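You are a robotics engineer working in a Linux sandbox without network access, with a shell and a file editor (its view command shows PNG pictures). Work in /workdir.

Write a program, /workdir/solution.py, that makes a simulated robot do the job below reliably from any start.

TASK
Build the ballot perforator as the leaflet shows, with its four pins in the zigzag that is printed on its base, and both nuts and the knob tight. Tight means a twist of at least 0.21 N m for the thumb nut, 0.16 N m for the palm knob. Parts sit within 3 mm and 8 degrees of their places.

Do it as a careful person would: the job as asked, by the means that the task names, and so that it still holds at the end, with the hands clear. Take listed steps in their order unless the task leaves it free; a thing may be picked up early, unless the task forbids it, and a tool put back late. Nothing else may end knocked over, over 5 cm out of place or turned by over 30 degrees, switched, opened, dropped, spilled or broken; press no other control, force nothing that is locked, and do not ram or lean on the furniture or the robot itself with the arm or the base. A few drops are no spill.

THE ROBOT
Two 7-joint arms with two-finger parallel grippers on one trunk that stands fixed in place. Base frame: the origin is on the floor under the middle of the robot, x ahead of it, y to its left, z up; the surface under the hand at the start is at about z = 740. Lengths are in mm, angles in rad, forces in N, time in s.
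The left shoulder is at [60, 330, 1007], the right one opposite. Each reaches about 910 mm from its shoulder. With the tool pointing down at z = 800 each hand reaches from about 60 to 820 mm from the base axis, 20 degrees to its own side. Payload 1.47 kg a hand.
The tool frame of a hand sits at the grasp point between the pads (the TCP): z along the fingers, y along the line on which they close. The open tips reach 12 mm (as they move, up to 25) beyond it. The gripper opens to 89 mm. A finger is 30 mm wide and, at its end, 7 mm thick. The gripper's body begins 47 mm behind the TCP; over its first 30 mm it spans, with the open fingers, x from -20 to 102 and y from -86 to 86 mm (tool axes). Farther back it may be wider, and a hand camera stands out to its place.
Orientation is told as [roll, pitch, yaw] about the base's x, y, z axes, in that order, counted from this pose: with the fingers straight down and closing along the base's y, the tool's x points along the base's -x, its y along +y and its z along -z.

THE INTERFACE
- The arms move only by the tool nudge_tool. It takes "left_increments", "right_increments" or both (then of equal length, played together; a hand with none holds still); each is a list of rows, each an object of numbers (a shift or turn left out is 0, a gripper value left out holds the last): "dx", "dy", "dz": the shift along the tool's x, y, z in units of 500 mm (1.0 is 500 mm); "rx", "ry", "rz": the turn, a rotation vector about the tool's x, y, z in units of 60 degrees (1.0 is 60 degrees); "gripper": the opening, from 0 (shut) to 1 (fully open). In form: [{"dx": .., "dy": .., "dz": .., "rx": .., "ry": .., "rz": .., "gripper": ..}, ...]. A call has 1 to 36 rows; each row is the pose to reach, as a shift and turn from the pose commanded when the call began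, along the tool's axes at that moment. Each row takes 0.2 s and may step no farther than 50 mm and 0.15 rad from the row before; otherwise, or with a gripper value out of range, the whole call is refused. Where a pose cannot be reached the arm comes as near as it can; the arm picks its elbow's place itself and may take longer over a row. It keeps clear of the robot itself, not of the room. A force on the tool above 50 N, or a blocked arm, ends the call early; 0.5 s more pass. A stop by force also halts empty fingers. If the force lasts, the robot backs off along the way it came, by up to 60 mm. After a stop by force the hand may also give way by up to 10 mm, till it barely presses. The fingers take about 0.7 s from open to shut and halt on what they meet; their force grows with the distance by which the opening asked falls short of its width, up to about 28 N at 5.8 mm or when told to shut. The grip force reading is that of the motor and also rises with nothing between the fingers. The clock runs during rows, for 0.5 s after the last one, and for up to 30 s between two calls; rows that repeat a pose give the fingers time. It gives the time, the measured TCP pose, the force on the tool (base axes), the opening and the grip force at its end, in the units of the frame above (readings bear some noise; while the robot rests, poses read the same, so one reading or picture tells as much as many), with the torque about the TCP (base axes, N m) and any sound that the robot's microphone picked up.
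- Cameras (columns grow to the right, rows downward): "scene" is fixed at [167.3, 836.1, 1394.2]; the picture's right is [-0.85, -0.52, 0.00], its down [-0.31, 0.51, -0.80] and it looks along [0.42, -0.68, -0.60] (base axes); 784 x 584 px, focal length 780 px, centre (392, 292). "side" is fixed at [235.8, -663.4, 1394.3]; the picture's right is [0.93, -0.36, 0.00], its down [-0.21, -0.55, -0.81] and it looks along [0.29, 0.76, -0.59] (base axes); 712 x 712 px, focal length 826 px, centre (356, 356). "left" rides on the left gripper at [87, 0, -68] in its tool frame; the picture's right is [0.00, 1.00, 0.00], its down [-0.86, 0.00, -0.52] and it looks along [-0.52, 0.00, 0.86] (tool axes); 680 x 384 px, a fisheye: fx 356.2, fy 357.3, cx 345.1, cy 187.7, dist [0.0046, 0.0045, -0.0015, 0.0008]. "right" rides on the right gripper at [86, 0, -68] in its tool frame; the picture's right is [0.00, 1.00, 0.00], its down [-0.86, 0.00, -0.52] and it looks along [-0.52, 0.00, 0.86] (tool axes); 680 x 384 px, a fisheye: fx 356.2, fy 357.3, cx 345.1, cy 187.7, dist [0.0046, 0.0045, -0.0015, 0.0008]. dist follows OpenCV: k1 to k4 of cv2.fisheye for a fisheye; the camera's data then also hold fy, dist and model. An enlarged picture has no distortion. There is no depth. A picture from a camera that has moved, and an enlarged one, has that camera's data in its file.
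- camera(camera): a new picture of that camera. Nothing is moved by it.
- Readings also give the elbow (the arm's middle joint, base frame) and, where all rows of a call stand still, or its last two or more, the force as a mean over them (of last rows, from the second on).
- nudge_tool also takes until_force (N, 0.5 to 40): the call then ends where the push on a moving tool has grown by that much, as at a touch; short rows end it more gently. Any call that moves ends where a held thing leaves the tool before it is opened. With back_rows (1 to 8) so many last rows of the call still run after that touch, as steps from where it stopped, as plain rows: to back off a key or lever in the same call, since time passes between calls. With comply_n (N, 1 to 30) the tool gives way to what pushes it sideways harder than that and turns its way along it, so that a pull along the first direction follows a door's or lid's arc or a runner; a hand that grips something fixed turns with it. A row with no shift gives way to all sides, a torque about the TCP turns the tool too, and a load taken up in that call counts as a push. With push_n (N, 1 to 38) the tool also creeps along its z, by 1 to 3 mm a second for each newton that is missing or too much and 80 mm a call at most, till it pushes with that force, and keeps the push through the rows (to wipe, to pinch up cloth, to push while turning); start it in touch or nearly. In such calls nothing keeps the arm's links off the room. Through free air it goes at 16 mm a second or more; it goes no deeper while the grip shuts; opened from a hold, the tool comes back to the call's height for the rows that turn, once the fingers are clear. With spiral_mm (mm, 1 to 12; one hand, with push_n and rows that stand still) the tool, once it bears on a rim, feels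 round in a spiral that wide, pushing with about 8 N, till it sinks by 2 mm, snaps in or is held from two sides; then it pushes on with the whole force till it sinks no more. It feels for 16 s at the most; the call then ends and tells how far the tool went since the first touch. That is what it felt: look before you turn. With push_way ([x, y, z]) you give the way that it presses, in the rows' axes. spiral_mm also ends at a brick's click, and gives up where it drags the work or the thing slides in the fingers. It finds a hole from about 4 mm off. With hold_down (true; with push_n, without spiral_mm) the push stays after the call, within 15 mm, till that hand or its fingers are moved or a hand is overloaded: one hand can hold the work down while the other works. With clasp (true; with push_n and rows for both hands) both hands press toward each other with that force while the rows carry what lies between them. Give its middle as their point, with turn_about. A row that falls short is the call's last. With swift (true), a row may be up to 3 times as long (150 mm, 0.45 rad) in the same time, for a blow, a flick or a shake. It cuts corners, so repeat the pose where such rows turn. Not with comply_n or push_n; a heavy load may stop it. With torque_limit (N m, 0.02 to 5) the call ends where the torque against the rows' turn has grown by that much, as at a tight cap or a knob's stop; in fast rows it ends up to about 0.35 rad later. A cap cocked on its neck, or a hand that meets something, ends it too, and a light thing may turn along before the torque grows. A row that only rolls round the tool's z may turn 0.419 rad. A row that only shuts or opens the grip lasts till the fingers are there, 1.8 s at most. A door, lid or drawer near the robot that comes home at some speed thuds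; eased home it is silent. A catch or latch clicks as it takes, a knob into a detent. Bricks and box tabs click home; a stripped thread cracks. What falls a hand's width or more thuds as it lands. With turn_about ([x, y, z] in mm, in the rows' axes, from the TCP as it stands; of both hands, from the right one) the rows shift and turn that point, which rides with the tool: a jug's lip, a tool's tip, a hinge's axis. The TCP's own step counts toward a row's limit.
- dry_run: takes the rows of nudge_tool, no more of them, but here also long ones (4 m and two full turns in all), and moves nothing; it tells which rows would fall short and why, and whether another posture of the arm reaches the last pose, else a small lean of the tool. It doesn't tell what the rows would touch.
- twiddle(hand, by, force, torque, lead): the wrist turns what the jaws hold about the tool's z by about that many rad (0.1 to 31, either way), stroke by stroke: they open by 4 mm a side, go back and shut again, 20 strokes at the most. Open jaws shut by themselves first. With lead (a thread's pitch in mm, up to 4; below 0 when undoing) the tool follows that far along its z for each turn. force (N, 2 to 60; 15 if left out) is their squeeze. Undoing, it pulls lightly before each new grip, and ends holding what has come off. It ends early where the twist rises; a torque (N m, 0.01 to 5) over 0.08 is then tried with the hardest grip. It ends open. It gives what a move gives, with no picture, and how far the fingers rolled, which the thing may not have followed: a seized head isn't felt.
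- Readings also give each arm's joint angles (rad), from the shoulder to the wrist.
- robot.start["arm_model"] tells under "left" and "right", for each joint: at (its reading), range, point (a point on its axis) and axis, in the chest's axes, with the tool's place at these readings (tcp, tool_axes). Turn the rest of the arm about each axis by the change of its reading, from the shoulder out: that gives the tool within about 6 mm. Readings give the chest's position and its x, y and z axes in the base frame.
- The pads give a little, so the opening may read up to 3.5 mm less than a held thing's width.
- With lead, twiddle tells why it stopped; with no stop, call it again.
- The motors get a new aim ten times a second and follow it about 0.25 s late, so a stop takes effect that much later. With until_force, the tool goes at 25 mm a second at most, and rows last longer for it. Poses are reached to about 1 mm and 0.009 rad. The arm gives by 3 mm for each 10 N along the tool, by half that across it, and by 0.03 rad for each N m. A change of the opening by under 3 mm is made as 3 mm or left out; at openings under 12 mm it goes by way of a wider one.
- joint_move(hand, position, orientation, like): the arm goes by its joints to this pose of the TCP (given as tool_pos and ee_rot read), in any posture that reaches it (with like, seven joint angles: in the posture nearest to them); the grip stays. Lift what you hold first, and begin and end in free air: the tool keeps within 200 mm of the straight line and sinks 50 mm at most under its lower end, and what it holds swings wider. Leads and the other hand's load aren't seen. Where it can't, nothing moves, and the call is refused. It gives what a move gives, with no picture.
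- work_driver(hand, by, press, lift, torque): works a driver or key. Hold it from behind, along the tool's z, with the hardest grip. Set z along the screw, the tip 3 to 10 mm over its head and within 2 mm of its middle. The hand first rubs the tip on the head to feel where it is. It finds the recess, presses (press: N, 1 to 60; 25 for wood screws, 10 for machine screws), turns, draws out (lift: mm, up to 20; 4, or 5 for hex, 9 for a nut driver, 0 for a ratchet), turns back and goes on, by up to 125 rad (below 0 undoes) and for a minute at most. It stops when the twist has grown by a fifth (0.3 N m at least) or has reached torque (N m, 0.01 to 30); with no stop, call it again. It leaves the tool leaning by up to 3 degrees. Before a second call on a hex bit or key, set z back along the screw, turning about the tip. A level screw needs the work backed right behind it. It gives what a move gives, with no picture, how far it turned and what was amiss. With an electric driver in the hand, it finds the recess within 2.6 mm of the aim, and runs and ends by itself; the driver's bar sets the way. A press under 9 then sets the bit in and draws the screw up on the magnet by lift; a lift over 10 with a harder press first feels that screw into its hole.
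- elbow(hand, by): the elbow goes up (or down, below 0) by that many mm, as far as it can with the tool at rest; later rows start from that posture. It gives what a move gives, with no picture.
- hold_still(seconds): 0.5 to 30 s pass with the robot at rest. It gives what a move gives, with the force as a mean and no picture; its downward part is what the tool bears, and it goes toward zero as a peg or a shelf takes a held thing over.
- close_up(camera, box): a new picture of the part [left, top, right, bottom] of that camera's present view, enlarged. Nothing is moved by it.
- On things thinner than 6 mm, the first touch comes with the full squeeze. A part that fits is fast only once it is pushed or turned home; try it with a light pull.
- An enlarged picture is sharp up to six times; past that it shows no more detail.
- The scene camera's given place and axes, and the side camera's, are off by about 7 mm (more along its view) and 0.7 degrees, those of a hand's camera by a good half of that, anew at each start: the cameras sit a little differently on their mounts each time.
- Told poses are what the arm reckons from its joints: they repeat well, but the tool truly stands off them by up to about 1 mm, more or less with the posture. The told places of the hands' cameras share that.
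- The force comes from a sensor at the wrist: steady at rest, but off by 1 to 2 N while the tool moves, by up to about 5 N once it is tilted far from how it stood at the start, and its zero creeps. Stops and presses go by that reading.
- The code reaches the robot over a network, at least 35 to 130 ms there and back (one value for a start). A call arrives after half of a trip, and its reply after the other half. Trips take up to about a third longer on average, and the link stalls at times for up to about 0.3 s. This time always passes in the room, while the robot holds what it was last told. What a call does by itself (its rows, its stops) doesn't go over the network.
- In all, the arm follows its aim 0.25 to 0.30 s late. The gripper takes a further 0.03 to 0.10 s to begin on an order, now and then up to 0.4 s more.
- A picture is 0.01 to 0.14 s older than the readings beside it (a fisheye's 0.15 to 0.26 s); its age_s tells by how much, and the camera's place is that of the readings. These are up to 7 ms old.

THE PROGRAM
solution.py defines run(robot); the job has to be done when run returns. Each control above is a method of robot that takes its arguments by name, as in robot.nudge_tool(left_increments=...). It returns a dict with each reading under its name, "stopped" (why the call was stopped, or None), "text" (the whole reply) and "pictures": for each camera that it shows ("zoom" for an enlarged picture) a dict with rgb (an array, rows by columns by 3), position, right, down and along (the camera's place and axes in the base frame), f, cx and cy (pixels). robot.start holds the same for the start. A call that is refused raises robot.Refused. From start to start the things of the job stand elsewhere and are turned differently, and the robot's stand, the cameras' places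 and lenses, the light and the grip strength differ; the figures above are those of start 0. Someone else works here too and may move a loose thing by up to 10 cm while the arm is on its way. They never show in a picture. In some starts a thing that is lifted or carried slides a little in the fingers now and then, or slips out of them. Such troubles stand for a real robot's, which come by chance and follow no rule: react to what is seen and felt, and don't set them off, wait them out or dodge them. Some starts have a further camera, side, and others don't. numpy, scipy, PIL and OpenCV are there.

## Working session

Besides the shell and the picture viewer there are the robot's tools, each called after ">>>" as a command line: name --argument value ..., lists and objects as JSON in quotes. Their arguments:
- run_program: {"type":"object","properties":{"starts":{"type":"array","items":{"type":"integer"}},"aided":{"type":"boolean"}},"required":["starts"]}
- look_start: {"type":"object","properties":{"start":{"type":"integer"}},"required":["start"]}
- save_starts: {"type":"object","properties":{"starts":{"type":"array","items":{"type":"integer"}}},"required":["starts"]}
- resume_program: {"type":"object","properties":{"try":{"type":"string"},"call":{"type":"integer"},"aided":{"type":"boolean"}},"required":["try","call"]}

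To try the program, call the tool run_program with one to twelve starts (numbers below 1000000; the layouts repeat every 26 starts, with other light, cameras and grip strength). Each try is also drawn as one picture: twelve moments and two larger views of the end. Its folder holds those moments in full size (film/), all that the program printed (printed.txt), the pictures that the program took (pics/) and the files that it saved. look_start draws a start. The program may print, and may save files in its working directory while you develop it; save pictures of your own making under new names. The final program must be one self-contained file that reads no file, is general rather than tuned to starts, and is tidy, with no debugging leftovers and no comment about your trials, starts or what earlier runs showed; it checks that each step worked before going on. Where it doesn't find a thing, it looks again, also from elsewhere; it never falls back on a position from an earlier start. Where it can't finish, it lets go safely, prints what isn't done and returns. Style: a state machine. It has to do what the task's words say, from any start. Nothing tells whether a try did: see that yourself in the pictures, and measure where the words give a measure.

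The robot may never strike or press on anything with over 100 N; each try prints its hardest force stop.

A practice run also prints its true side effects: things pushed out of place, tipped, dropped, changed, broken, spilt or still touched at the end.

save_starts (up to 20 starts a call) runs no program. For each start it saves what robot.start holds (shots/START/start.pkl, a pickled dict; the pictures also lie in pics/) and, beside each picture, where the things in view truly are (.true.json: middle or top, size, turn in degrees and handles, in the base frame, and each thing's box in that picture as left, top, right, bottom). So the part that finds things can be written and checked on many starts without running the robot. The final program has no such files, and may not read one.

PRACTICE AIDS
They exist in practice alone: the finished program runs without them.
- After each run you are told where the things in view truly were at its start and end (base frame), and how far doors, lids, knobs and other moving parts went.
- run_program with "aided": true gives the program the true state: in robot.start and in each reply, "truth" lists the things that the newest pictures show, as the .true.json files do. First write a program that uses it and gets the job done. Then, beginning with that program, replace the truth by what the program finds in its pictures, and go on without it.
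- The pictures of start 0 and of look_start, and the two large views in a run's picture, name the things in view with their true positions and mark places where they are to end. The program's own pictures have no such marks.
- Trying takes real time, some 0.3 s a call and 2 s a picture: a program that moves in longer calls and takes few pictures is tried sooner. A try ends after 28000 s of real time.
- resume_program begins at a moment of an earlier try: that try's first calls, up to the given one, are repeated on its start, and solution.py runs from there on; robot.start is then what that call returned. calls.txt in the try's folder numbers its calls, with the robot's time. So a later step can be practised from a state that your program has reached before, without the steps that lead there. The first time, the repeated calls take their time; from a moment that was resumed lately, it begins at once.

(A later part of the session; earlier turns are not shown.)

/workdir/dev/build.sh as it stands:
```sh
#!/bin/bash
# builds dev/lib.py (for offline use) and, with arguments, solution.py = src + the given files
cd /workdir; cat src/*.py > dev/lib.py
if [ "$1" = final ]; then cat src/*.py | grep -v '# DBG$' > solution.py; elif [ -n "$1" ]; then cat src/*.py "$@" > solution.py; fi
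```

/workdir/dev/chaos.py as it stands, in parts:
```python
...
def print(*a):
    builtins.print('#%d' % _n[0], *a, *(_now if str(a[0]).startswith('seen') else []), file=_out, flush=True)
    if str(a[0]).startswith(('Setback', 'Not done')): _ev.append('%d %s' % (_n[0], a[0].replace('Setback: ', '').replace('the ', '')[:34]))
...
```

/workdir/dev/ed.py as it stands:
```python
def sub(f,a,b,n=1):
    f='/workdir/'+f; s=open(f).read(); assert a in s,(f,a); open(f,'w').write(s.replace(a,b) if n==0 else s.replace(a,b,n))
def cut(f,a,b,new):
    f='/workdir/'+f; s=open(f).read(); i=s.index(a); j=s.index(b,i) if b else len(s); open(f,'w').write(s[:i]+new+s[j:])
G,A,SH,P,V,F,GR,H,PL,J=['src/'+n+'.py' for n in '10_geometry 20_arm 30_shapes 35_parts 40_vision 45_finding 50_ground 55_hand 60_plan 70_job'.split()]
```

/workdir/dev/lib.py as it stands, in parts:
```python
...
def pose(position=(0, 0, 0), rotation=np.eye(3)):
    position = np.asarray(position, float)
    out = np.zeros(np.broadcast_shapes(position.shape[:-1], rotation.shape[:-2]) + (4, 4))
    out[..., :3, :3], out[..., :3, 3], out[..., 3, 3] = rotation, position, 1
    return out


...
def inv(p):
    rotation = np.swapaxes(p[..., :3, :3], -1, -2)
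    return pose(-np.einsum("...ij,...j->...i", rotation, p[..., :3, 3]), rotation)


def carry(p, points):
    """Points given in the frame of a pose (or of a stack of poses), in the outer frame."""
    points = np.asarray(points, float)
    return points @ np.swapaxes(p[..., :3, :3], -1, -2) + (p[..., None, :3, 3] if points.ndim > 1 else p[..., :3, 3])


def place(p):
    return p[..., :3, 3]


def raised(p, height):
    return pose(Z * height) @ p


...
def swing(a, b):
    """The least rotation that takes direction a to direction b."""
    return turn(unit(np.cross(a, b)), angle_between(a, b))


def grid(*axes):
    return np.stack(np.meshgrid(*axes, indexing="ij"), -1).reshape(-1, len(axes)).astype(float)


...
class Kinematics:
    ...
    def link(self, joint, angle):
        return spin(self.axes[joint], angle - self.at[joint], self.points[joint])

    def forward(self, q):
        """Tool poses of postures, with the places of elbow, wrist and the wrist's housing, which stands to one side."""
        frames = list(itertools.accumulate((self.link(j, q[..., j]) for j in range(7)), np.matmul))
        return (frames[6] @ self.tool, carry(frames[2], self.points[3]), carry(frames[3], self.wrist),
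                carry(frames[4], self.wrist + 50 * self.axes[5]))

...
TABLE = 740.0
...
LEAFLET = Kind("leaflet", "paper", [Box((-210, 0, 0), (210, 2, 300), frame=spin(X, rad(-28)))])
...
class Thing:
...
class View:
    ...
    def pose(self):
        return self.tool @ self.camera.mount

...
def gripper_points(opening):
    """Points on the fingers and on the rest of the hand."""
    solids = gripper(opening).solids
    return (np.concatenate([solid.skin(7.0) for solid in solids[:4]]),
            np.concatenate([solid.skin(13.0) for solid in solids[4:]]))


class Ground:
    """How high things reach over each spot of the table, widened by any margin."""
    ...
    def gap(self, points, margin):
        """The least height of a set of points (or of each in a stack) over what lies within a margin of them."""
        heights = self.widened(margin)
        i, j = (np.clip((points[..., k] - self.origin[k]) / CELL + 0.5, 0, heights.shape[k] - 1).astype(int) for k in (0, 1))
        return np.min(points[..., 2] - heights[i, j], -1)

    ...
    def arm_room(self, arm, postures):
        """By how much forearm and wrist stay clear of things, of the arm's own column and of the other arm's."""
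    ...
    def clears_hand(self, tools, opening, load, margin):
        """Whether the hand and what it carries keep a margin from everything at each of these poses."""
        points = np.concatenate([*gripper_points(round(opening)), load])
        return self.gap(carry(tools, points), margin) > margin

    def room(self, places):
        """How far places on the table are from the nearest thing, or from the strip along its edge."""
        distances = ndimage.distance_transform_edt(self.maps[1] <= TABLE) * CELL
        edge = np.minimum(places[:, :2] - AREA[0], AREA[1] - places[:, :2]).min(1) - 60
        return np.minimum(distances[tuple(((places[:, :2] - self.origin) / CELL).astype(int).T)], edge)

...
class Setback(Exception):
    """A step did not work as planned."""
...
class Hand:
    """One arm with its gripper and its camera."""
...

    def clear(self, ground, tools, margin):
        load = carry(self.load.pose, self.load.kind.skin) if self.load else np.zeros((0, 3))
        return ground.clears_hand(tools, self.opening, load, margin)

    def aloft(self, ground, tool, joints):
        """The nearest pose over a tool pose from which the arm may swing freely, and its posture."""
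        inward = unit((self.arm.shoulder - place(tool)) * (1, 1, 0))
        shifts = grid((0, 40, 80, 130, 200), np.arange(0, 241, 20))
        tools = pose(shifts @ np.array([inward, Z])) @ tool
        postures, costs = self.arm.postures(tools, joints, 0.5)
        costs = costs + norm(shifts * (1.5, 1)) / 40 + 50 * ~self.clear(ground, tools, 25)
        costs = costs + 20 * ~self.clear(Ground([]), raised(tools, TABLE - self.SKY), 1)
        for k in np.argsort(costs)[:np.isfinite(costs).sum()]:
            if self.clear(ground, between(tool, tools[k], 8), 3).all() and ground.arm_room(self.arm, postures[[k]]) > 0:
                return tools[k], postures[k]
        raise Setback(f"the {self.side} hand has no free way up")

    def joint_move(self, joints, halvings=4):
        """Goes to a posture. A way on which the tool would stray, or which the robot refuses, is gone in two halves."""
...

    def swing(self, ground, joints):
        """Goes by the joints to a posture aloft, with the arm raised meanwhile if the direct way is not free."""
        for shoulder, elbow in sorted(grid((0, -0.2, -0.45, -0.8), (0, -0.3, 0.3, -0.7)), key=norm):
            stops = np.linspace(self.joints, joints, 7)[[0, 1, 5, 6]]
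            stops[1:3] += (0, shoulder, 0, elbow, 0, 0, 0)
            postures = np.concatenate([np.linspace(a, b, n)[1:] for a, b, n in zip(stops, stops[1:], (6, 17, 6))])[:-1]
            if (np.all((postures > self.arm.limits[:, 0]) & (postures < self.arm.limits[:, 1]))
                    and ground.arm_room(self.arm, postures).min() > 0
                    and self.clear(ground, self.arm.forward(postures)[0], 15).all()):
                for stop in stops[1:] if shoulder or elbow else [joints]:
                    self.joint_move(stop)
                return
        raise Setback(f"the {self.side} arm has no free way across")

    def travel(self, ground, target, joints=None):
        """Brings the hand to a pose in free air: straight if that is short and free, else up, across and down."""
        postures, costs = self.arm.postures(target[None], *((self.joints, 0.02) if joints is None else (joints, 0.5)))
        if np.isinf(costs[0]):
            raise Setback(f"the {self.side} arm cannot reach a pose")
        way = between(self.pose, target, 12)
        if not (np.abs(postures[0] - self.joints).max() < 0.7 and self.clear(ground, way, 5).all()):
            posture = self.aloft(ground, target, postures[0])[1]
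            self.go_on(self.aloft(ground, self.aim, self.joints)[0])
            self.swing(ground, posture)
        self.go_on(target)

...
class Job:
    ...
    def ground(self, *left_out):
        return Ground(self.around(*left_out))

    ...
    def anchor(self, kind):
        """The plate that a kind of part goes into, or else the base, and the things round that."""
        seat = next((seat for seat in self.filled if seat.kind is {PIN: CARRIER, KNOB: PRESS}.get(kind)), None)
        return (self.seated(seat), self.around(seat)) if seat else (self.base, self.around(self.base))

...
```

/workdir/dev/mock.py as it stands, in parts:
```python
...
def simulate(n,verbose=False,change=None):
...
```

```bash
cd /workdir && cat src/50_ground.py && cat src/20_arm.py | sed -n 1,84p; diff -r src_029 src_030x
```

```text
# ---------------------------------------------------------------------------------------------- room to move

@functools.cache
def gripper_points(opening):
    """Points on the fingers and on the rest of the hand."""
    solids = gripper(opening).solids
    return (np.concatenate([solid.skin(7.0) for solid in solids[:4]]),
            np.concatenate([solid.skin(13.0) for solid in solids[4:]]))


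class Ground:
    """How high things reach over each spot of the table, widened by any margin."""

    # Margin round the fingers, margin round and under the rest of the hand, and the cost of not having them.
    TIERS = ((1, 3, 2, np.inf), (3, 5, 4, 3.0), (5, 9, 7, 0.8), (9, 15, 12, 0.3))
    ARM_RADIUS = 55

    def __init__(self, things):
        self.things, self.origin = things, AREA[0] - 150
        heights = np.full((np.ptp(AREA, axis=0) / CELL + 300 / CELL).astype(int), TABLE, np.float32)
        for thing in things:
            corners = (carry(thing.pose, thing.kind.hull)[:, :2] - self.origin) / CELL
            (i, j), (k, m) = np.clip([corners.min(0) - 1, corners.max(0) + 3], 0, heights.shape).astype(int)
            places = (self.origin + CELL * grid(range(i, k), range(j, m))).reshape(k - i, m - j, 2)
            heights[i:k, j:m] = np.maximum(heights[i:k, j:m], top_heights(thing, places, 1.0) - 1.0)
        self.maps = {1: heights}

    def widened(self, margin):
        if margin not in self.maps:
            shape = cv2.MORPH_RECT if margin > 30 else cv2.MORPH_ELLIPSE
            self.maps[margin] = cv2.dilate(self.maps[1], cv2.getStructuringElement(shape, (margin, margin)))
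        return self.maps[margin]

    def gap(self, points, margin):
        """The least height of a set of points (or of each in a stack) over what lies within a margin of them."""
        heights = self.widened(margin)
        i, j = (np.clip((points[..., k] - self.origin[k]) / CELL + 0.5, 0, heights.shape[k] - 1).astype(int) for k in (0, 1))
        return np.min(points[..., 2] - heights[i, j], -1)

    def crowding(self, tools, opening):
        """A cost for each tool pose that grows as the hand nears things, and is infinite where it meets them."""
        fingers, body = gripper_points(round(opening))
        costs = np.where(self.gap(carry(tools, fingers), 1) > 0.3, 0.0, np.inf)
        free = np.flatnonzero(costs == 0)
        for some in np.array_split(free, len(free) // 200 + 1):
            tips, rest = carry(tools[some], fingers), carry(tools[some], body)
            for near, far, under, cost in self.TIERS:
                costs[some] += np.where((self.gap(tips, near) < 0.3) | (self.gap(rest, far) < under), cost, 0)
        return costs

    def arm_room(self, arm, postures):
        """By how much forearm and wrist stay clear of things, of the arm's own column and of the other arm's."""
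        tools, elbows, wrists, housings = arm.forward(postures)
        points = np.concatenate([np.linspace(elbows, housings, 6, axis=1), np.linspace(elbows, wrists, 6, axis=1),
                                 np.linspace(wrists, carry(tools, -240 * Z), 3, axis=1)], 1)
        column = norm(np.maximum(points[:, -3:] - arm.shoulder, (-np.inf, -np.inf, 0))).min(1)
        neighbour = norm(points[..., :2] - arm.shoulder[:2] * (1, -1)).min(1)
        return np.min([self.gap(points, self.ARM_RADIUS) - self.ARM_RADIUS, column - 160, neighbour - 205], 0)

    def clears_hand(self, tools, opening, load, margin):
        """Whether the hand and what it carries keep a margin from everything at each of these poses."""
        points = np.concatenate([*gripper_points(round(opening)), load])
        return self.gap(carry(tools, points), margin) > margin

    def room(self, places):
        """How far places on the table are from the nearest thing, or from the strip along its edge."""
        distances = ndimage.distance_transform_edt(self.maps[1] <= TABLE) * CELL
        edge = np.minimum(places[:, :2] - AREA[0], AREA[1] - places[:, :2]).min(1) - 60
        return np.minimum(distances[tuple(((places[:, :2] - self.origin) / CELL).astype(int).T)], edge)

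    def free_spots(self, radius, count):
        """Places on the table, well apart, that have room round them and that both arms reach."""
        places = grid(np.arange(350, 660, 20), np.arange(-300, 600, 20))
        merit = np.minimum(self.room(places), radius + 70) - 0.1 * norm(places - (470, 60))
        for _ in range(count):
            best = places[merit.argmax()]
            merit[norm(places - best) < 120] = -np.inf
            yield np.array([*best, TABLE])


# ---------------------------------------------------------------------------------------------- kinematics

def angle_about(axis, a, b):
    return np.arctan2(np.cross(a, b) @ axis, np.sum(a * b, -1) - (a @ axis) * (b @ axis))


def two_angles(first, second, a, b, branch):
    """Angles about two square axes, the second one applied first, that take vector a to vector b."""
    u, v = np.broadcast_arrays(b @ first, a @ second)
    rest = np.sum(b * b, -1) - u * u - v * v
    middle = (u[:, None] * first + v[:, None] * second
              + (branch * np.sqrt(np.maximum(rest, 0)))[:, None] * np.cross(first, second))
    return angle_about(first, middle, b), angle_about(second, a, middle), rest >= 0


class Kinematics:
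    """One arm, from the robot's own description of its joints."""

    ROLLS = np.arange(-2.9, 2.91, 0.05)

    def __init__(self, model, chest):
        self.at, self.limits = np.array(model["at"]), np.array(model["range"])
        self.points = carry(chest, model["point"])
        self.axes = unit(np.array(model["axis"]) @ chest[:3, :3].T)
        self.tool = chest @ pose(model["tcp"], np.array(model["tool_axes"]).T)
        self.shoulder, self.wrist = self.points[1], self.points[5]
        upper, fore = self.shoulder - self.points[3], self.wrist - self.points[3]
        self.upper, self.fore = norm(upper), norm(fore)
        self.straight = wrap(self.at[3] + angle_about(self.axes[3], fore, -upper))
        self.clockwise = np.sign(self.axes[6] @ self.tool[:3, 2])  # the sense of the last joint, looking along the tool
        self.shunned = []  # postures that the robot has refused

    def link(self, joint, angle):
        return spin(self.axes[joint], angle - self.at[joint], self.points[joint])

    def forward(self, q):
        """Tool poses of postures, with the places of elbow, wrist and the wrist's housing, which stands to one side."""
        frames = list(itertools.accumulate((self.link(j, q[..., j]) for j in range(7)), np.matmul))
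        return (frames[6] @ self.tool, carry(frames[2], self.points[3]), carry(frames[3], self.wrist),
                carry(frames[4], self.wrist + 50 * self.axes[5]))

    def solutions(self, tools):
        """All postures (sampled over the last joint) that reach the tool poses, and whose pose each one is."""
        hand = (tools @ inv(self.tool))[:, None] @ inv(self.link(6, self.ROLLS))
        reach = norm(carry(hand, self.wrist) - self.shoulder)
        bend = (reach ** 2 - self.upper ** 2 - self.fore ** 2) / (2 * self.upper * self.fore)
        index, roll = np.nonzero((bend < np.cos(0.16)) & (bend > -0.9))
        index, roll, branch = np.tile(index, 2), np.tile(roll, 2), np.repeat([1.0, -1.0], len(index))
        hand, q4 = hand[index, roll], self.straight + np.arccos(bend[index, roll])
        elbow = self.link(3, q4)
        d5, d6, ok = two_angles(self.axes[4], self.axes[5], carry(inv(hand), self.shoulder) - self.wrist,
                                carry(inv(elbow), self.shoulder) - self.wrist, branch)
        index, roll, hand, elbow, q4, d5, d6 = (a[ok] for a in (index, roll, hand, elbow, q4, d5, d6))
        outer = elbow[:, :3, :3] @ turn(self.axes[4], d5) @ turn(self.axes[5], d6)
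        ball = hand[:, :3, :3] @ np.swapaxes(outer, 1, 2)
        postures = []
        for side in (1.0, -1.0):
            d1, d2, _ = two_angles(self.axes[0], self.axes[1], self.axes[2], ball @ self.axes[2], side)
            rest = np.swapaxes(turn(self.axes[0], d1) @ turn(self.axes[1], d2), 1, 2) @ ball
            d3 = angle_about(self.axes[2], self.axes[3], rest @ self.axes[3])
            postures.append(self.at + np.stack([d1, d2, d3, q4 - self.at[3], d5, d6, self.ROLLS[roll] - self.at[6]], 1))
        return wrap(np.concatenate(postures)), np.tile(index, 2)

    def strain(self, q):
        """How awkward postures are: infinite near a joint's limit, low with the elbow up and bent."""
        margin = np.minimum(q - self.limits[:, 0], self.limits[:, 1] - q)
        cost = (0.6 * q[..., 2] ** 2 + 0.15 * q[..., 4] ** 2 + 6 * np.sum(np.maximum(0.5 - margin, 0) ** 2, -1)
                + 5 * np.maximum(self.straight + 0.6 - q[..., 3], 0) ** 2 + 4 * np.maximum(q[..., 5] - 2.1, 0) ** 2
                + 6 * np.maximum(q[..., 3] - 2.3, 0) ** 2 + 0.5 * np.exp(-(q[..., 5] / 0.25) ** 2)
                + sum(4 * np.exp(-norm(q - posture) ** 2) for posture in self.shunned))
        return np.where((margin.min(-1) > 0.12) & (np.abs(q[..., 2]) < 1.9) & (q[..., 5] < 2.6), cost, np.inf)

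    def postures(self, tools, near=None, pull=0.0):
        """The best posture for each tool pose and its cost (infinite where there is none)."""
        q, index = self.solutions(tools)
        cost = self.strain(q)
        if near is not None:
            cost = cost + pull * np.sum((q - np.broadcast_to(near, (len(tools), 7))[index]) ** 2, 1)
        best, least = np.zeros((len(tools), 7)), np.full(len(tools), np.inf)
        order = np.argsort(-cost)
        best[index[order]], least[index[order]] = q[order], cost[order]
        return best, least


diff -r src_029/35_parts.py src_030x/35_parts.py
53,54c53,55
< PRESS = Kind("press plate", "black", [Box((-75, -26, 0), (75, 26, 9.5)), Lathe([(3, 9.5), (3, 19), (2.2, 21)])],
<              [Marks(9.5, POST_BORES)], width=52, waist=GUIDE.waist, depths=GUIDE.depths)
---
> STUD = Kind("stud", "steel", [Lathe([(3, 9.5), (3, 19), (2.2, 21)])])
> PRESS = Kind("press plate", "black", [Box((-75, -26, 0), (75, 26, 9.5)), *STUD.solids],
>              [Marks(9.5, POST_BORES), Marks(0, POST_BORES, facing=-1)], width=52, waist=GUIDE.waist, depths=GUIDE.depths)
diff -r src_029/45_finding.py src_030x/45_finding.py
201a202,208
> def shows_stud(where, views, others):
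>     """Whether the press plate has its stud on top; if not, its middle is as blank as the rest and lies high."""
>     supports = [fit(Thing(STUD, where @ pose(x * X)), views, others, 3, (0.7, 0.7, 0.7, 0, 0, 0))[1] for x in (0, -25, 25)]
>     print('STUD', np.array(supports))  # DBG
>     return supports[0] > max(supports[1:]) + 0.15 or where[2, 3] < TABLE + 8
> 
> 
220a228,229
>     if kind is PRESS and not shows_stud(where, views, others):
>         where = where @ spin(X, np.pi, kind.solids[0].hull.mean(0))
diff -r src_029/60_plan.py src_030x/60_plan.py
36a37
>     axes = axes @ turn(X, np.pi * (axes[2, 2] < 0))
diff -r src_029/70_job.py src_030x/70_job.py
134,135c134,136
<         if kind.round and part.pose[2, 2] < -0.5:
<             goals += [table_goal(ground, kind, spin(Y, rad(tilt)), detour + cost) for tilt, cost in ((72, 12), (84, 17))]
---
>         if part.pose[2, 2] < -0.5:
>             tilts = (72, 84) if kind.round else (60, -60, 76, -76)
>             goals += [table_goal(ground, kind, spin(Y, rad(tilt)), detour + 0.4 * (abs(tilt) - 42)) for tilt in tilts]
187,188c188,189
<     def sight_base(self, kind):
<         """Measures where the assembly stands, by the plate that a kind of part goes into or else by the base."""
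---
>     def anchor(self, kind):
>         """What shows best where a kind of part belongs: the plate that it goes into, or else the base; and what stands round that."""
190,195c191,199
<         anchor = self.seated(seat) if seat else self.base
<         others = [*self.around(seat, anchor), self.hand.held]
<         where, quality = fit(anchor, [self.hand.look(anchor, 10)], others, 6, (2, 2, 1, 0.15, 0.15, 1))
<         if quality < SURE:
<             raise Setback("the base is not where it was")
<         self.base.pose = where @ inv(anchor.pose) @ self.base.pose
---
>         return (self.seated(seat), self.around(seat)) if seat else (self.base, self.around(self.base))
> 
>     def sight_base(self, part, views):
>         """Measures where the assembly stands under a part; tells whether the pictures show it."""
>         anchor, others = self.anchor(part.kind)
>         where, quality = fit(anchor, views, [*others, part], 6, (2, 2, 1, 0.15, 0.15, 1))
>         if quality > SURE:
>             self.base.pose = where @ inv(anchor.pose) @ self.base.pose
>         return quality > SURE
221a226,227
>             if self.attempts > self.gripped_at:  # dragging has not helped, so it is lifted each time
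>                 hand.slide(self.tool_at(level + 2), 3)
407c413,414
<         self.sight_base(kind)
---
>         if not self.sight_base(hand.held, [hand.look(self.anchor(kind)[0], 10)]):
>             raise Setback("the base is not where it was")
443a451
>         self.sight_base(self.seated(seat), views)
540c548
<         bound = self.height(hand.held) > 2.5
---
>         bound = self.height(hand.held) > 3.5
```

```bash
cd /workdir && cat dev/dbg.py && cat dev/chaos.py | tail -40 && cat dev/snap.py && ls runs/034_start20021 | head -20 && sed -n 100,104p runs/034_start20021/log.txt | cut -c1-300 && cat dev/par.sh && wc -l dev/mock.py; nproc; df -h /workdir | tail -1
```

```text
# ======================= development wrapper (not part of the final program)
import builtins, pickle, traceback, sys, io, base64, zlib
np.set_printoptions(precision=2, suppress=True, linewidth=200)
_out = open('log.txt', 'w'); _n = [0]; _fits = []; _views = {}; _first = []; _snaps = {}; _truth = []; _ev = []; _SNAP = []; _now = []
def print(*a):
    builtins.print('#%d' % _n[0], *a, *(_now if str(a[0]).startswith('seen') else []), file=_out, flush=True)
    if str(a[0]).startswith(('Setback', 'Not done')): _ev.append('%d %s' % (_n[0], a[0].replace('Setback: ', '').replace('the ', '')[:34]))
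_call = Link.call
def _logged(self, name, **k):
    h = k.get('hand') or k.get('camera') or ('left' if 'left_increments' in k else 'right')
    rows = k.get(h + '_increments'); o = {a: b for a, b in k.items() if a not in ('hand', 'camera', 'position', 'orientation', 'like', 'box', 'turn_about') and 'incr' not in a}
    assert _n[0] < 2600, 'too many calls'
    try: r = _call(self, name, **k)
    except Setback as e: print('   REFUSED', name, e, np.array(k.get('like', [])), 'from', self.readings.get(h + '_joint angles')); raise
    _n[0] += 1
    if name != 'close_up':
        extra = [l for l in r['text'].split('\n') if l and not l.startswith(('left', 'right', 'chest', 'time', 'hardest', 'stops so', 'truth'))]
        print('   ', h[0], name[:5], len(rows) if rows else '', o or '', 'p', *r[h + '_tool_pos'], 'F', *r[h + '_wrist_force'], *(['T', *r[h + '_torque'], 'j7', r[h + '_joint angles'][6]] if 'turn_about' in k else []), 'w', r[h + '_grip_width'], r[h + '_grasp_force'], *[l.replace('the force on the tool changed by as much as was asked; the commanded pose now lies on the row\'s line, as far along as the tool got', 'FORCE')[:250] for l in extra])
        if any('leant' in l or 'blocked' in l for l in extra): print('TOUCH joints', r[h + '_joint angles']); _ev.append('%d TOUCH' % _n[0])
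    else:
        T = r.get('truth') or []; _now.clear()
        for t in (T.get('things', []) if isinstance(T, dict) else T):
            if isinstance(t, dict) and 'centre' in t:
                if t['centre'][2] < 762 + 40 * ('base' in t['name']) and not any(u['name'] == t['name'] and norm(np.subtract(u['centre'], t['centre'])) < 4 for _, u in _truth) and _first: print('MOVED', t['name'], t['centre'], t.get('yaw'))
                if t['centre'][2] > 820 and t['name'] in ('thumb nut', 'palm knob', 'press plate') and sys._getframe(3).f_code.co_name == 'regrip': _now.append('%s %d/%d' % (t['name'][-4:], t['centre'][2], t.get('tilt', 0)))
                _truth.append((_n[0], {a: t.get(a) for a in ('name', 'centre', 'yaw')}))
    return r
Link.call = _logged
_look = Hand.look
def _look2(self, *a, **k):
    v = _look(self, *a, **k); v.n = _n[0]; v.close = bool(a)
    cv2.imwrite('my%04d.jpg' % v.n, v.rgb[:, :, ::-1], [cv2.IMWRITE_JPEG_QUALITY, 97, cv2.IMWRITE_JPEG_SAMPLING_FACTOR, cv2.IMWRITE_JPEG_SAMPLING_FACTOR_444])
    _views[v.n] = dict(f=v.f, cx=v.centre[0] + .5, cy=v.centre[1] + .5, tool=v.tool, hand=self.side, w=self.load.kind.width if self.load else self.opening, close=v.close, by=sys._getframe(1).f_code.co_name)
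    return v
Hand.look = _look2
_fit = fit; _best = {}
def fit(thing, views, others, reach, spread, axes=np.eye(3)):
    where, q = _fit(thing, views, others, reach, spread, axes); n = views[-1].n
    if views[0].close and sys._getframe(1).f_code.co_name not in ('calibrate', 'refit'):
        F = pose(thing.middle, axes); D = inv(F) @ where @ inv(thing.pose) @ F
        if q > _best.get(n, -1) + 0.03 and _views[n]['by'] != 'walk_round': print('  fit', thing.kind.name, 'q %.2f' % q, place(D), np.degrees(rotvec(D))); _best[n] = q
        _fits.append(dict(n=n, kind=thing.kind.name, start=thing.pose, pose=where, q=q, others=[(o.kind.name, o.pose) for o in others if o is not thing], args=(reach, spread, axes)))
    return where, q
class _P(pickle.Pickler):
    def persistent_id(self, o): return o.name if isinstance(o, Kind) else 'link' if isinstance(o, Link) else 'none' if isinstance(o, View) or (isinstance(o, np.ndarray) and o.size > 50000) else 'cls' + o.__name__ if isinstance(o, type) and o in (Hand, Kinematics, Camera, Thing, Seat, Reach) else None
class _U(pickle.Unpickler):
    def persistent_load(self, p): return self.link if p == 'link' else None if p == 'none' else globals()[p[3:]] if p.startswith('cls') else next(k for k in KIT if k.name == p)
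def _wrap(name):
    f = getattr(Job, name)
    def g(self):
        print(name)
        try: b = io.BytesIO(); _P(b).dump({k: v for k, v in self.__dict__.items() if k != 'survey'}); _snaps.setdefault(_n[0], (name, self.link.readings['time'], zlib.compress(b.getvalue())))
        except Exception as e: print('SNAP', e)
        if name == 'choose':
            if not _first: _first.extend((t.kind.name, t.pose) for t in self.things)
            if len(self.around()) != 18: print('MISSING', [k.name for k in KIT if self.missing(k)])
        r = f(self)
        if name == 'choose' and self.take and self.open_seats: print('PART', self.part.kind.name, self.part.middle.round(), self.take.hand.side, 'cost %.1f' % self.take.cost, 'pitch/roll', np.degrees(np.arcsin(self.take.tool[2, :2])).round())
        return r
    setattr(Job, name, g)
_names = [n for n in Job.__dict__ if callable(getattr(Job, n))]
for _name in _names[_names.index('survey'):]:
    if getattr(Job, _name).__code__.co_argcount == 1: _wrap(_name)
def run(robot):
    t0 = time.time(); state = None
    if _SNAP:
        r = robot.start if 'left_tool_pos' in robot.start else robot.hold_still(seconds=0.5)
        _n[0], (name, _, blob) = min((pickle.loads(base64.b64decode(s)) for s in _SNAP), key=lambda s: abs(s[1][1] - r['time'])); _n[0] += r is not robot.start
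        u = _U(io.BytesIO(zlib.decompress(blob))); u.link = Link(robot); u.link.readings = r
        job = Job.__new__(Job); job.__dict__.update(slack=[], idle=0.0, turned=0.0); job.__dict__.update(u.load())
        for h in job.hands: h.arm.clockwise = np.sign(h.arm.axes[6] @ h.arm.tool[:3, 2])
        pass; state = getattr(job, name)
    else: job = Job(robot)
    try:
        if state: job.survey = state
        job.run()
    except Exception: print(traceback.format_exc()); builtins.print(traceback.format_exc()[-200:])
    pickle.dump(dict(views=_views, fits=_fits, cams={h.side: (h.camera.told, h.camera.mount, h.camera.table_hue) for h in job.hands}, first=_first, snaps=_snaps, truth=_truth,
                     things=[(t.kind.name, t.pose) for t in job.around()]), open('dbg.pkl', 'wb'))
    builtins.print('filled', len(job.filled), 'real %.0f cpu %.0f' % (time.time() - t0, time.process_time()), 'events', len(_ev))
_names = [n for n in Job.__dict__ if callable(getattr(Job, n))]
for _name in _names[_names.index('survey'):]:
    if getattr(Job, _name).__code__.co_argcount == 1: _wrap(_name)
def run(robot):
    t0 = time.time(); state = None
    if _SNAP:
        r = robot.start if 'left_tool_pos' in robot.start else robot.hold_still(seconds=0.5)
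        _n[0], (name, _, blob) = min((pickle.loads(base64.b64decode(s)) for s in _SNAP), key=lambda s: abs(s[1][1] - r['time'])); _n[0] += r is not robot.start
        u = _U(io.BytesIO(zlib.decompress(blob))); u.link = Link(robot); u.link.readings = r
        job = Job.__new__(Job); job.__dict__.update(slack=[], idle=0.0, turned=0.0); job.__dict__.update(u.load())
        for h in job.hands: h.arm.clockwise = np.sign(h.arm.axes[6] @ h.arm.tool[:3, 2])
        pass; state = getattr(job, name)
    else: job = Job(robot)
    try:
        if state: job.survey = state
        job.run()
    except Exception: print(traceback.format_exc()); builtins.print(traceback.format_exc()[-200:])
    pickle.dump(dict(views=_views, fits=_fits, cams={h.side: (h.camera.told, h.camera.mount, h.camera.table_hue) for h in job.hands}, first=_first, snaps=_snaps, truth=_truth,
                     things=[(t.kind.name, t.pose) for t in job.around()]), open('dbg.pkl', 'wb'))
    builtins.print('filled', len(job.filled), 'real %.0f cpu %.0f' % (time.time() - t0, time.process_time()), 'events', len(_ev))


# ---- practice only: parts are let fall over the assembly, to exercise the recovery
_align = Job.align; _fallen = set()
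def _align2(self):
    r = _align(self); hand = self.hand; kind = hand.load.kind; k = len(self.filled)
    rng = np.random.default_rng(int(abs(self.base.pose[0, 3] // 10 * 100 + self.base.pose[1, 3] // 10)) + 7919 * k + _SEED)
    if k in _fallen or rng.random() > _P_DROP[kind.name]: return r
    _fallen.add(k)
    if kind.round: to = np.array([rng.choice([-1, 1]) * rng.uniform(15, 40), rng.uniform(-10, 10)])
    else: to = np.array([rng.uniform(-30, 30), rng.uniform(-35, 35)])
    hand.move(raised(hand.aim, 10 if kind is not PIN else 5))
    shift = self.base.pose[:3, :2] @ (to - self.seat.at[:2])
    hand.move(pose(shift) @ hand.aim)
    print('CHAOS', kind.name, to)
    hand.grip(kind.width + 8); hand.grip(0); hand.check_load()
    return r
Job.align = _align2
_SEED = 0
_P_DROP = {'die plate': .2, 'guide plate': .2, 'buffer sleeve': .3, 'pin plate': .25, 'marking pin': .2, 'press plate': .4, 'thumb nut': .4, 'palm knob': .8}
"""job(run, call): a Job restored offline from a snapshot (readings faked from the aims)"""
from dv import *; import io,zlib,types
np.set_printoptions(precision=2,suppress=True)
class U(pickle.Unpickler):
    def persistent_load(s,p): return s.link if p=='link' else None if p=='none' else getattr(lib,p[3:]) if p.startswith('cls') else ALL[p]
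def job(run,call):
    r=Run(run); S=r.d['snaps']; n=max(k for k in S if k<=call); u=U(io.BytesIO(zlib.decompress(S[n][2]))); u.link=types.SimpleNamespace(readings={})
    j=Job.__new__(Job); j.__dict__.update(u.load())
    for h in j.hands:
        R=u.link.readings; R[h.side+'_tool_pos']=place(h.aim); R[h.side+'_ee_rot']=Rotation.from_matrix(h.aim[:3,:3]@DOWN).as_euler('xyz'); R[h.side+'_joint angles']=h.arm.postures(h.aim[None])[0][0]; R[h.side+'_grip_width']=h.load.kind.width if h.load else 30
    return j,r
def explain(j,part,hands):
    take,cost=j.plan(part,hands)
    if not take: return print("none")
    load=Thing(part.kind,inv(take.tool)@part.pose); G=j.goals(part); W=[way_to_leave(take.hand,j.ground(part),load,g) for g in G]
    print(take.hand.side,'take %.1f total %.1f'%(take.cost,cost),'axis',load.pose[:3,2],place(load.pose),[w and round(float(w.cost),1) for w in W])
calls.txt
dbg.pkl
film
film.png
log.txt
my0003.jpg
my0005.jpg
my0007.jpg
my0009.jpg
my0011.jpg
my0014.jpg
my0017.jpg
my0019.jpg
my0021.jpg
my0025.jpg
my0028.jpg
my0030.jpg
my0032.jpg
my0034.jpg
my0036.jpg
#118     r joint   p 576.7 -315.8 1113.6 F -0.3 0.3 0.3 w 88.8 0.1
#119     r joint   p 562.4 -307.0 982.6 F -0.4 0.0 0.6 w 88.8 0.1
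#121     r joint   p 742.6 -306.2 982.1 F -0.3 0.3 0.2 w 88.8 0.1
#123     r nudge 7  p 732.8 -97.6 982.6 F -0.1 0.0 0.1 w 88.8 0.1
#125     r joint   p 562.6 -97.0 982.5 F -0.2 0.2 0.2 w 88.8 0.0
#!/bin/bash
# par.sh script.py items... : runs the script on two cores
cd /workdir/dev; export OMP_NUM_THREADS=1 OPENBLAS_NUM_THREADS=1; s=$1; shift; a=("$@"); n=$(( (${#a[@]}+1)/2 ))
python $s "${a[@]:0:$n}" > /tmp/a.txt 2>&1 & python $s "${a[@]:$n}" > /tmp/b.txt 2>&1; wait; cat /tmp/a.txt /tmp/b.txt
64 dev/mock.py
2
/dev/vda        252G  7.8G   74G  10% /
```

```bash
cd /workdir && cat dev/mock.py && sed -n 1,12p runs/034_start20021/calls.txt | cut -c1-250
```

```text
"""kinematic mock with perfect perception: mock.py START...  (uses things{S}.pkl)"""
from ld import *; import time,types,traceback,builtins
ALL={k.name:k for k in [*KINDS.values(),LEAFLET]}
class Mock:
    class Refused(Exception): pass
    def __init__(s,n):
        s.start=pickle.load(open(f'/workdir/shots/{n}/start.pkl','rb')); s.r={k:v for k,v in s.start.items() if k!='pictures'}; s.r.update(stopped=None,text=''); s.n=0
        s.H={h:Hand(types.SimpleNamespace(robot=s,readings=s.r),h) for h in HANDS}; s.T=[Thing(ALL[k],p) for k,p in pickle.load(open(f'/workdir/dev/things{n}.pkl','rb'))]; s.held={}; s.notes=[]; s.strokes=[]
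    def put(s,h,T,q=None):
        H=s.H[h]; Q,_=H.arm.solutions(T[None]); Q=Q[((Q>H.arm.limits[:,0])&(Q<H.arm.limits[:,1])).all(1)]
        if not len(Q): s.notes.append('unreachable row'); return
        q=Q[norm(Q-(H.joints if q is None else q)).argmin()]
        s.r[h+'_tool_pos']=place(T).tolist(); s.r[h+'_ee_rot']=Rotation.from_matrix(T[:3,:3]@DOWN).as_euler('xyz').tolist(); s.r[h+'_joint angles']=q.tolist()
        if h in s.held: s.held[h][0].pose=T@s.held[h][1]
    def done(s,**k): s.n+=1; assert s.n<1500,'too many calls'; return dict(s.r,**k)
    def nudge_tool(s,left_increments=None,right_increments=None,**k):
        h='left' if left_increments else 'right'; rows=left_increments or right_increments; row=rows[-1]; H=s.H[h]; T0=H.pose
        C=pose(k.get('turn_about',(0,0,0))); s.r[h+'_torque']=[0,0,0]
        for r in rows[::max(1,len(rows)//(9 if 'turn_about' in k else 2))][1:]+[row]: s.put(h,T0@C@twist(np.array([r.get(a,0) for a in ('dx','dy','dz','rx','ry','rz')])*np.r_[[500]*3,[np.pi/3]*3])@inv(C))
        if 'turn_about' in k and h in s.held:
            if 'push_n' in k: s.strokes.append(round(abs(row['rz'])*60))
            z=[b for b in s.T if b.kind is BASE][0].pose[2,3]+87.6; s.put(h,raised(H.pose,-min(abs(row['rz'])/6*1.25*3,s.held[h][0].pose[2,3]-z)))
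            if s.held[h][0].pose[2,3]<z+.1: s.r[h+'_torque']=[0,0,.5]; return s.done(stopped='torque')
        if 'gripper' in row:
            w=row['gripper']*89
            if w==0:
                c=carry(H.pose,18*Z); t=min((t for t in s.T if t.kind.width),key=lambda t:norm(carry(t.pose,t.kind.waist*Z)-c))
                if norm(carry(t.pose,t.kind.waist*Z)-c)<45 and H.opening>t.kind.width: s.held[h]=(t,inv(H.pose)@t.pose); w=t.kind.width-1.5
            elif h in s.held:
                t=s.held.pop(h)[0]; B=[b for b in s.T if b.kind is BASE][0]
                if norm((t.middle-B.middle)[:2])>70: t.pose=pose((*t.middle[:2],740))@t.kind.lying(np.eye(4) if t.kind is NUT and t.pose[2,2]>.25 else t.pose)
                if norm((t.middle-B.middle)[:2])<70 and t.kind in (PIN,SLEEVE): t.pose=raised(t.pose,B.pose[2,3]+{PIN:72,SLEEVE:38}[t.kind]-t.pose[2,3])
            s.r[h+'_grip_width']=w; s.r[h+'_grasp_force']=28*(h in s.held)
        return s.done()
    def joint_move(s,hand,position,orientation,like): s.put(hand,pose(position,Rotation.from_euler('xyz',orientation).as_matrix()@DOWN),np.array(like)); return s.done()
    def hold_still(s,**k): return s.done()
    def twiddle(s,hand,**k):
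        if hand in s.held: s.put(hand,raised(s.H[hand].pose,826-s.held[hand][0].pose[2,3])); s.held.pop(hand)
        return s.done(text='the twist reached the torque')
    def close_up(s,camera,box):
        C=s.H[camera].pose@s.H[camera].camera.told; s.n+=1
        return dict(pictures=dict(zoom=dict(rgb=np.zeros((8,8,3),np.uint8),f=500,cx=4,cy=4,position=place(C),right=C[:3,0],down=C[:3,1],along=C[:3,2])))
def simulate(n,verbose=False,change=None):
    m=Mock(n); log=[]
    if change: change(m)
    def fit(thing,views,others,reach,spread,axes=None):
        t=min((t for t in m.T if t.kind is thing.kind),key=lambda t:norm(t.middle-thing.middle))
        if norm(t.middle-thing.middle)>25: return thing.pose,0.1
        S=t.pose@(spins(t.kind) if t.kind is not BASE else np.eye(4)[None]); return S[np.argmax([np.trace(inv(thing.pose)@x) for x in S])],0.8
    lib.fit=fit; lib.table_hue=lambda v:0; lib.calibrate=lambda *a:np.full(4,.2); lib.read_zigzag=lambda *a:PIN_HOLES[[1,2,5,6]]
    lib.find=lambda kind,views,known,count,*a:[Thing(kind,t.pose) for t in m.T if t.kind is kind and not any(k.kind is kind and norm((k.middle-t.middle)[:2])<8 for k in known)][:count]
    lib.presence=lambda t,*a:fit(t,0,0,0,0)[1]; lib.likely_places=lambda kind,v,known,count,level=0:[(t.pose,1) for t in lib.find(kind,v,known,count)]; lib.orient=lambda t,*a:fit(t,0,0,0,0)
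    lib.time=types.SimpleNamespace(sleep=lambda t:0); lib.print=lambda *a:pr(*a)
    def pr(*a):
        log.append(' '.join(map(str,a)))
        if str(a[0])=='SHOVE':
            m.notes.append('%s %s %.1f'%(a[1][-4:],a[2][:2].round(),a[3])); t=min(m.T,key=lambda t:norm(t.middle-a[2])); t.pose=pose(a[4]-8*unit(a[4]))@t.pose
    job=lib.Job(m); m.relays=[]; sd=job.set_down; job.set_down=lambda:(m.relays.append('%s%d>%d'%(job.hand.load.kind.name[-3:],np.degrees(np.arccos(job.hand.held.pose[2,2].clip(-1,1))),np.degrees(np.arccos(job.target[2,2].clip(-1,1))))),sd())[1]; m.job=job; t0=time.time(); err=''
    try: job.run()
    except Exception: err=traceback.format_exc()[-(900 if verbose else 330):]
    if verbose: builtins.print(*log[-40:],sep=' | ')
    builtins.print(n,'filled',len(job.filled),'calls',m.n,'%.0fs'%(time.time()-t0),'relays',m.relays,'strokes',min(m.strokes,default=0),m.notes[:5] or '',set(l for l in log if 'Setback' in l) or '',err,flush=True)
if __name__=='__main__':
    for n in sys.argv[1:]: simulate(int(n),'V' in os.environ)
1 3.1 s joint_move
2 5.8 s joint_move
3 6.4 s close_up
4 8.8 s nudge_tool
5 9.4 s close_up
6 11.2 s nudge_tool
7 11.8 s close_up
8 14.5 s nudge_tool
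9 15.1 s close_up
10 17.5 s nudge_tool
11 18.1 s close_up
12 20.5 s joint_move
```

```bash
cd /workdir/dev && cat > t_swing.py <<'E'
from mock import *
import mock
stats=[]
_tp=lib.Hand.try_posture
def tp(self,joints,tool):
    Q=np.linspace(self.joints,joints,3+int(np.abs(joints-self.joints).sum()/0.02)); T=self.arm.forward(Q)[0]
    load=carry(self.load.pose,self.load.kind.skin) if self.load else np.zeros((0,3))
    P=carry(T,np.concatenate([*lib.gripper_points(round(self.opening)),load]))
    g=self.link.robot.job.ground()
    stats.append((P[...,2].min()-740,g.gap(P,15),np.abs(joints-self.joints).sum()))
    return _tp(self,joints,tool)
lib.Hand.try_posture=tp
for n in sys.argv[1:]:
    stats.clear()
    def ch(m): lib.find_leaflet=lambda v:[Thing(LEAFLET,t.pose) for t in m.T if t.kind is LEAFLET][0]
    simulate(int(n),change=ch); S=np.array(stats)
    print('   moves',len(S),'lowest',np.sort(S[:,0])[:4].round(),'gap',np.sort(S[:,1])[:4].round(),'travel %.0f'%S[:,2].sum())
E
bash build.sh; ls things*.pkl | wc -l; timeout 560 bash par.sh t_swing.py 0 1 2 3 2>&1 | cut -c1-200
```

```text
26
0 filled 0 calls 38 1s relays [] strokes 0    line 1517, in run
    state = state()
  File "/workdir/dev/lib.py", line 1712, in survey
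    self.things = [leaflet, *find(BASE, self.views, [leaflet], 1, discord=4)]
                             ~~~~^^^^^^^^^^^^^^^^^^^^^^^^^^^^^^^^^^^^^^^^^^^
TypeError: simulate.<locals>.<lambda>() got an unexpected keyword argument 'discord'

Traceback (most recent call last):
  File "/workdir/dev/t_swing.py", line 16, in <module>
    simulate(int(n),change=ch); S=np.array(stats)
                                  ~~~~~~~~^^^^^^^
ValueError: setting an array element with a sequence. The requested array has an inhomogeneous shape after 2 dimensions. The detected shape was (13, 3) + inhomogeneous part.
2 filled 0 calls 37 1s relays [] strokes 0    line 1517, in run
    state = state()
  File "/workdir/dev/lib.py", line 1712, in survey
    self.things = [leaflet, *find(BASE, self.views, [leaflet], 1, discord=4)]
                             ~~~~^^^^^^^^^^^^^^^^^^^^^^^^^^^^^^^^^^^^^^^^^^^
TypeError: simulate.<locals>.<lambda>() got an unexpected keyword argument 'discord'

Traceback (most recent call last):
  File "/workdir/dev/t_swing.py", line 16, in <module>
    simulate(int(n),change=ch); S=np.array(stats)
                                  ~~~~~~~~^^^^^^^
ValueError: setting an array element with a sequence. The requested array has an inhomogeneous shape after 2 dimensions. The detected shape was (13, 3) + inhomogeneous part.
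```

```bash
cd /workdir/dev && sed -i 's/lib.find=lambda kind,views,known,count,\*a:/lib.find=lambda kind,views,known,count,*a,**k:/' mock.py && sed -i 's/g.gap(P,15),/g.gap(P,15).min(),/' t_swing.py && timeout 560 bash par.sh t_swing.py 0 1 2 3 4 5 6 7 2>&1 | cut -c1-200
```

```text
0 filled 11 calls 1044 50s relays ['nut0>0', 'nut0>0'] strokes 6   
   moves 61 lowest [ 72.  73. 104. 106.] gap [30. 34. 35. 41.] travel 203
1 filled 8 calls 685 119s relays ['pin82>83'] strokes 0  {'Setback: the marking pin is out of reach.', 'Setback: no marking pin is to be seen.'} 
   moves 202 lowest [ 84.  84. 103. 103.] gap [34. 36. 41. 44.] travel 669
2 filled 11 calls 1063 50s relays ['pin82>83', 'nut0>0', 'nut0>0'] strokes 6   
   moves 64 lowest [83. 84. 94. 95.] gap [35. 37. 44. 44.] travel 220
3 filled 11 calls 1116 57s relays ['pin83>83', 'nut0>0'] strokes 6 [' pin [831. -67.] 7.0']  
   moves 85 lowest [77. 77. 78. 82.] gap [13. 19. 22. 26.] travel 286
4 filled 12 calls 1128 43s relays ['nut0>0'] strokes 6   
   moves 69 lowest [ 89.  89. 100. 100.] gap [23. 24. 25. 38.] travel 245
5 filled 11 calls 1071 43s relays ['pin82>83', 'nut0>0'] strokes 6   
   moves 82 lowest [ 84.  84. 106. 107.] gap [23. 27. 40. 49.] travel 274
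6 filled 11 calls 1046 42s relays ['nut0>0'] strokes 6   
   moves 75 lowest [ 93.  95.  99. 103.] gap [30. 33. 42. 42.] travel 239
7 filled 4 calls 989 202s relays [] strokes 0 ['late [ 791. -135.] 13.1', 'late [719. -97.] 11.3', 'late [705. -89.] 11.2', 'late [697. -76.] 11.9', 'late [682. -68.] 12.9']  
   moves 279 lowest [132. 138. 141. 148.] gap [44. 50. 55. 55.] travel 932
```

```bash
cd /workdir/dev && cat > /tmp/e.py <<'E'
from ed import *
sub(J,"self.base.pose = where @ inv(anchor.pose) @ self.base.pose","self.base.pose = where @ pose(place(inv(anchor.pose) @ self.base.pose))")
cut(H,"    def swing(self, ground, joints):","    def travel(self",'''    def swing(self, ground, joints):
        """Goes by the joints to a posture aloft, with the arm raised meanwhile if the direct way is low or not free."""
        bends = sorted(grid((0, -0.2, -0.45, -0.8), (0, -0.3, 0.3, -0.7)), key=norm)
        for (level, margin), (shoulder, elbow) in itertools.product(((self.SKY - 20, 21), (TABLE + 70, 21), (TABLE, 15)), bends):
            stops = np.linspace(self.joints, joints, 7)[[0, 1, 5, 6]]
            stops[1:3] += (0, shoulder, 0, elbow, 0, 0, 0)
            postures = np.concatenate([np.linspace(a, b, 3 + int(np.abs(b - a).sum() / 0.04)) for a, b in zip(stops, stops[1:])])
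            tools = self.arm.forward(postures)[0]
            if (np.all((stops[1:] > self.arm.limits[:, 0]) & (stops[1:] < self.arm.limits[:, 1]))
                    and self.above(tools, level).all() and self.clear(ground, tools, margin).all()
                    and ground.arm_room(self.arm, postures[1:]).min() > 0):
                for stop in stops[1:] if shoulder or elbow else [joints]:
                    self.joint_move(stop)
                return
        raise Setback(f"the {self.side} arm has no free way across")

''')
cut(H,"    def clear(self, ground, tools, margin):","    def aloft(",'''    def outline(self, tools):
        """Points on the hand and on what it carries, at each of some tool poses."""
        load = [carry(self.load.pose, self.load.kind.skin)] if self.load else []
        return carry(tools, np.concatenate([*gripper_points(round(self.opening)), *load]))

    def clear(self, ground, tools, margin):
        return ground.gap(self.outline(tools), margin) > margin

    def above(self, tools, level):
        return self.outline(tools)[..., 2].min(-1) > level

''')
sub(H,"20 * ~self.clear(Ground([]), raised(tools, TABLE - self.SKY), 1)","20 * ~self.above(tools, self.SKY)")
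cut(GR,"    def clears_hand(","    def room(","")
E
python /tmp/e.py 2>&1 || PYTHONPATH=. python /tmp/e.py; grep -n "clears_hand" ../src/*.py; bash build.sh;  timeout 560 bash par.sh t_swing.py 0 2 3 4 5 6 2>&1 | cut -c1-200
```

```text
Traceback (most recent call last):
  File "/tmp/e.py", line 1, in <module>
    from ed import *
ModuleNotFoundError: No module named 'ed'
0 filled 11 calls 1052 46s relays ['nut0>0', 'nut0>0'] strokes 6   
   moves 69 lowest [133. 146. 147. 148.] gap [42. 43. 43. 48.] travel 205
2 filled 11 calls 1068 46s relays ['pin82>83', 'nut0>0', 'nut0>0'] strokes 6   
   moves 69 lowest [128. 129. 140. 146.] gap [35. 44. 47. 47.] travel 222
3 filled 11 calls 1123 54s relays ['pin83>83', 'nut0>0'] strokes 6 [' pin [831. -67.] 7.0']  
   moves 92 lowest [135. 137. 137. 139.] gap [46. 47. 47. 50.] travel 288
4 filled 12 calls 1134 38s relays ['nut0>0'] strokes 6   
   moves 75 lowest [127. 128. 132. 138.] gap [43. 46. 47. 47.] travel 249
5 filled 11 calls 1075 41s relays ['pin82>83', 'nut0>0'] strokes 6   
   moves 86 lowest [125. 126. 126. 127.] gap [23. 39. 40. 49.] travel 275
6 filled 11 calls 1053 40s relays ['nut0>0'] strokes 6   
   moves 82 lowest [152. 152. 152. 154.] gap [47. 47. 50. 50.] travel 244
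```

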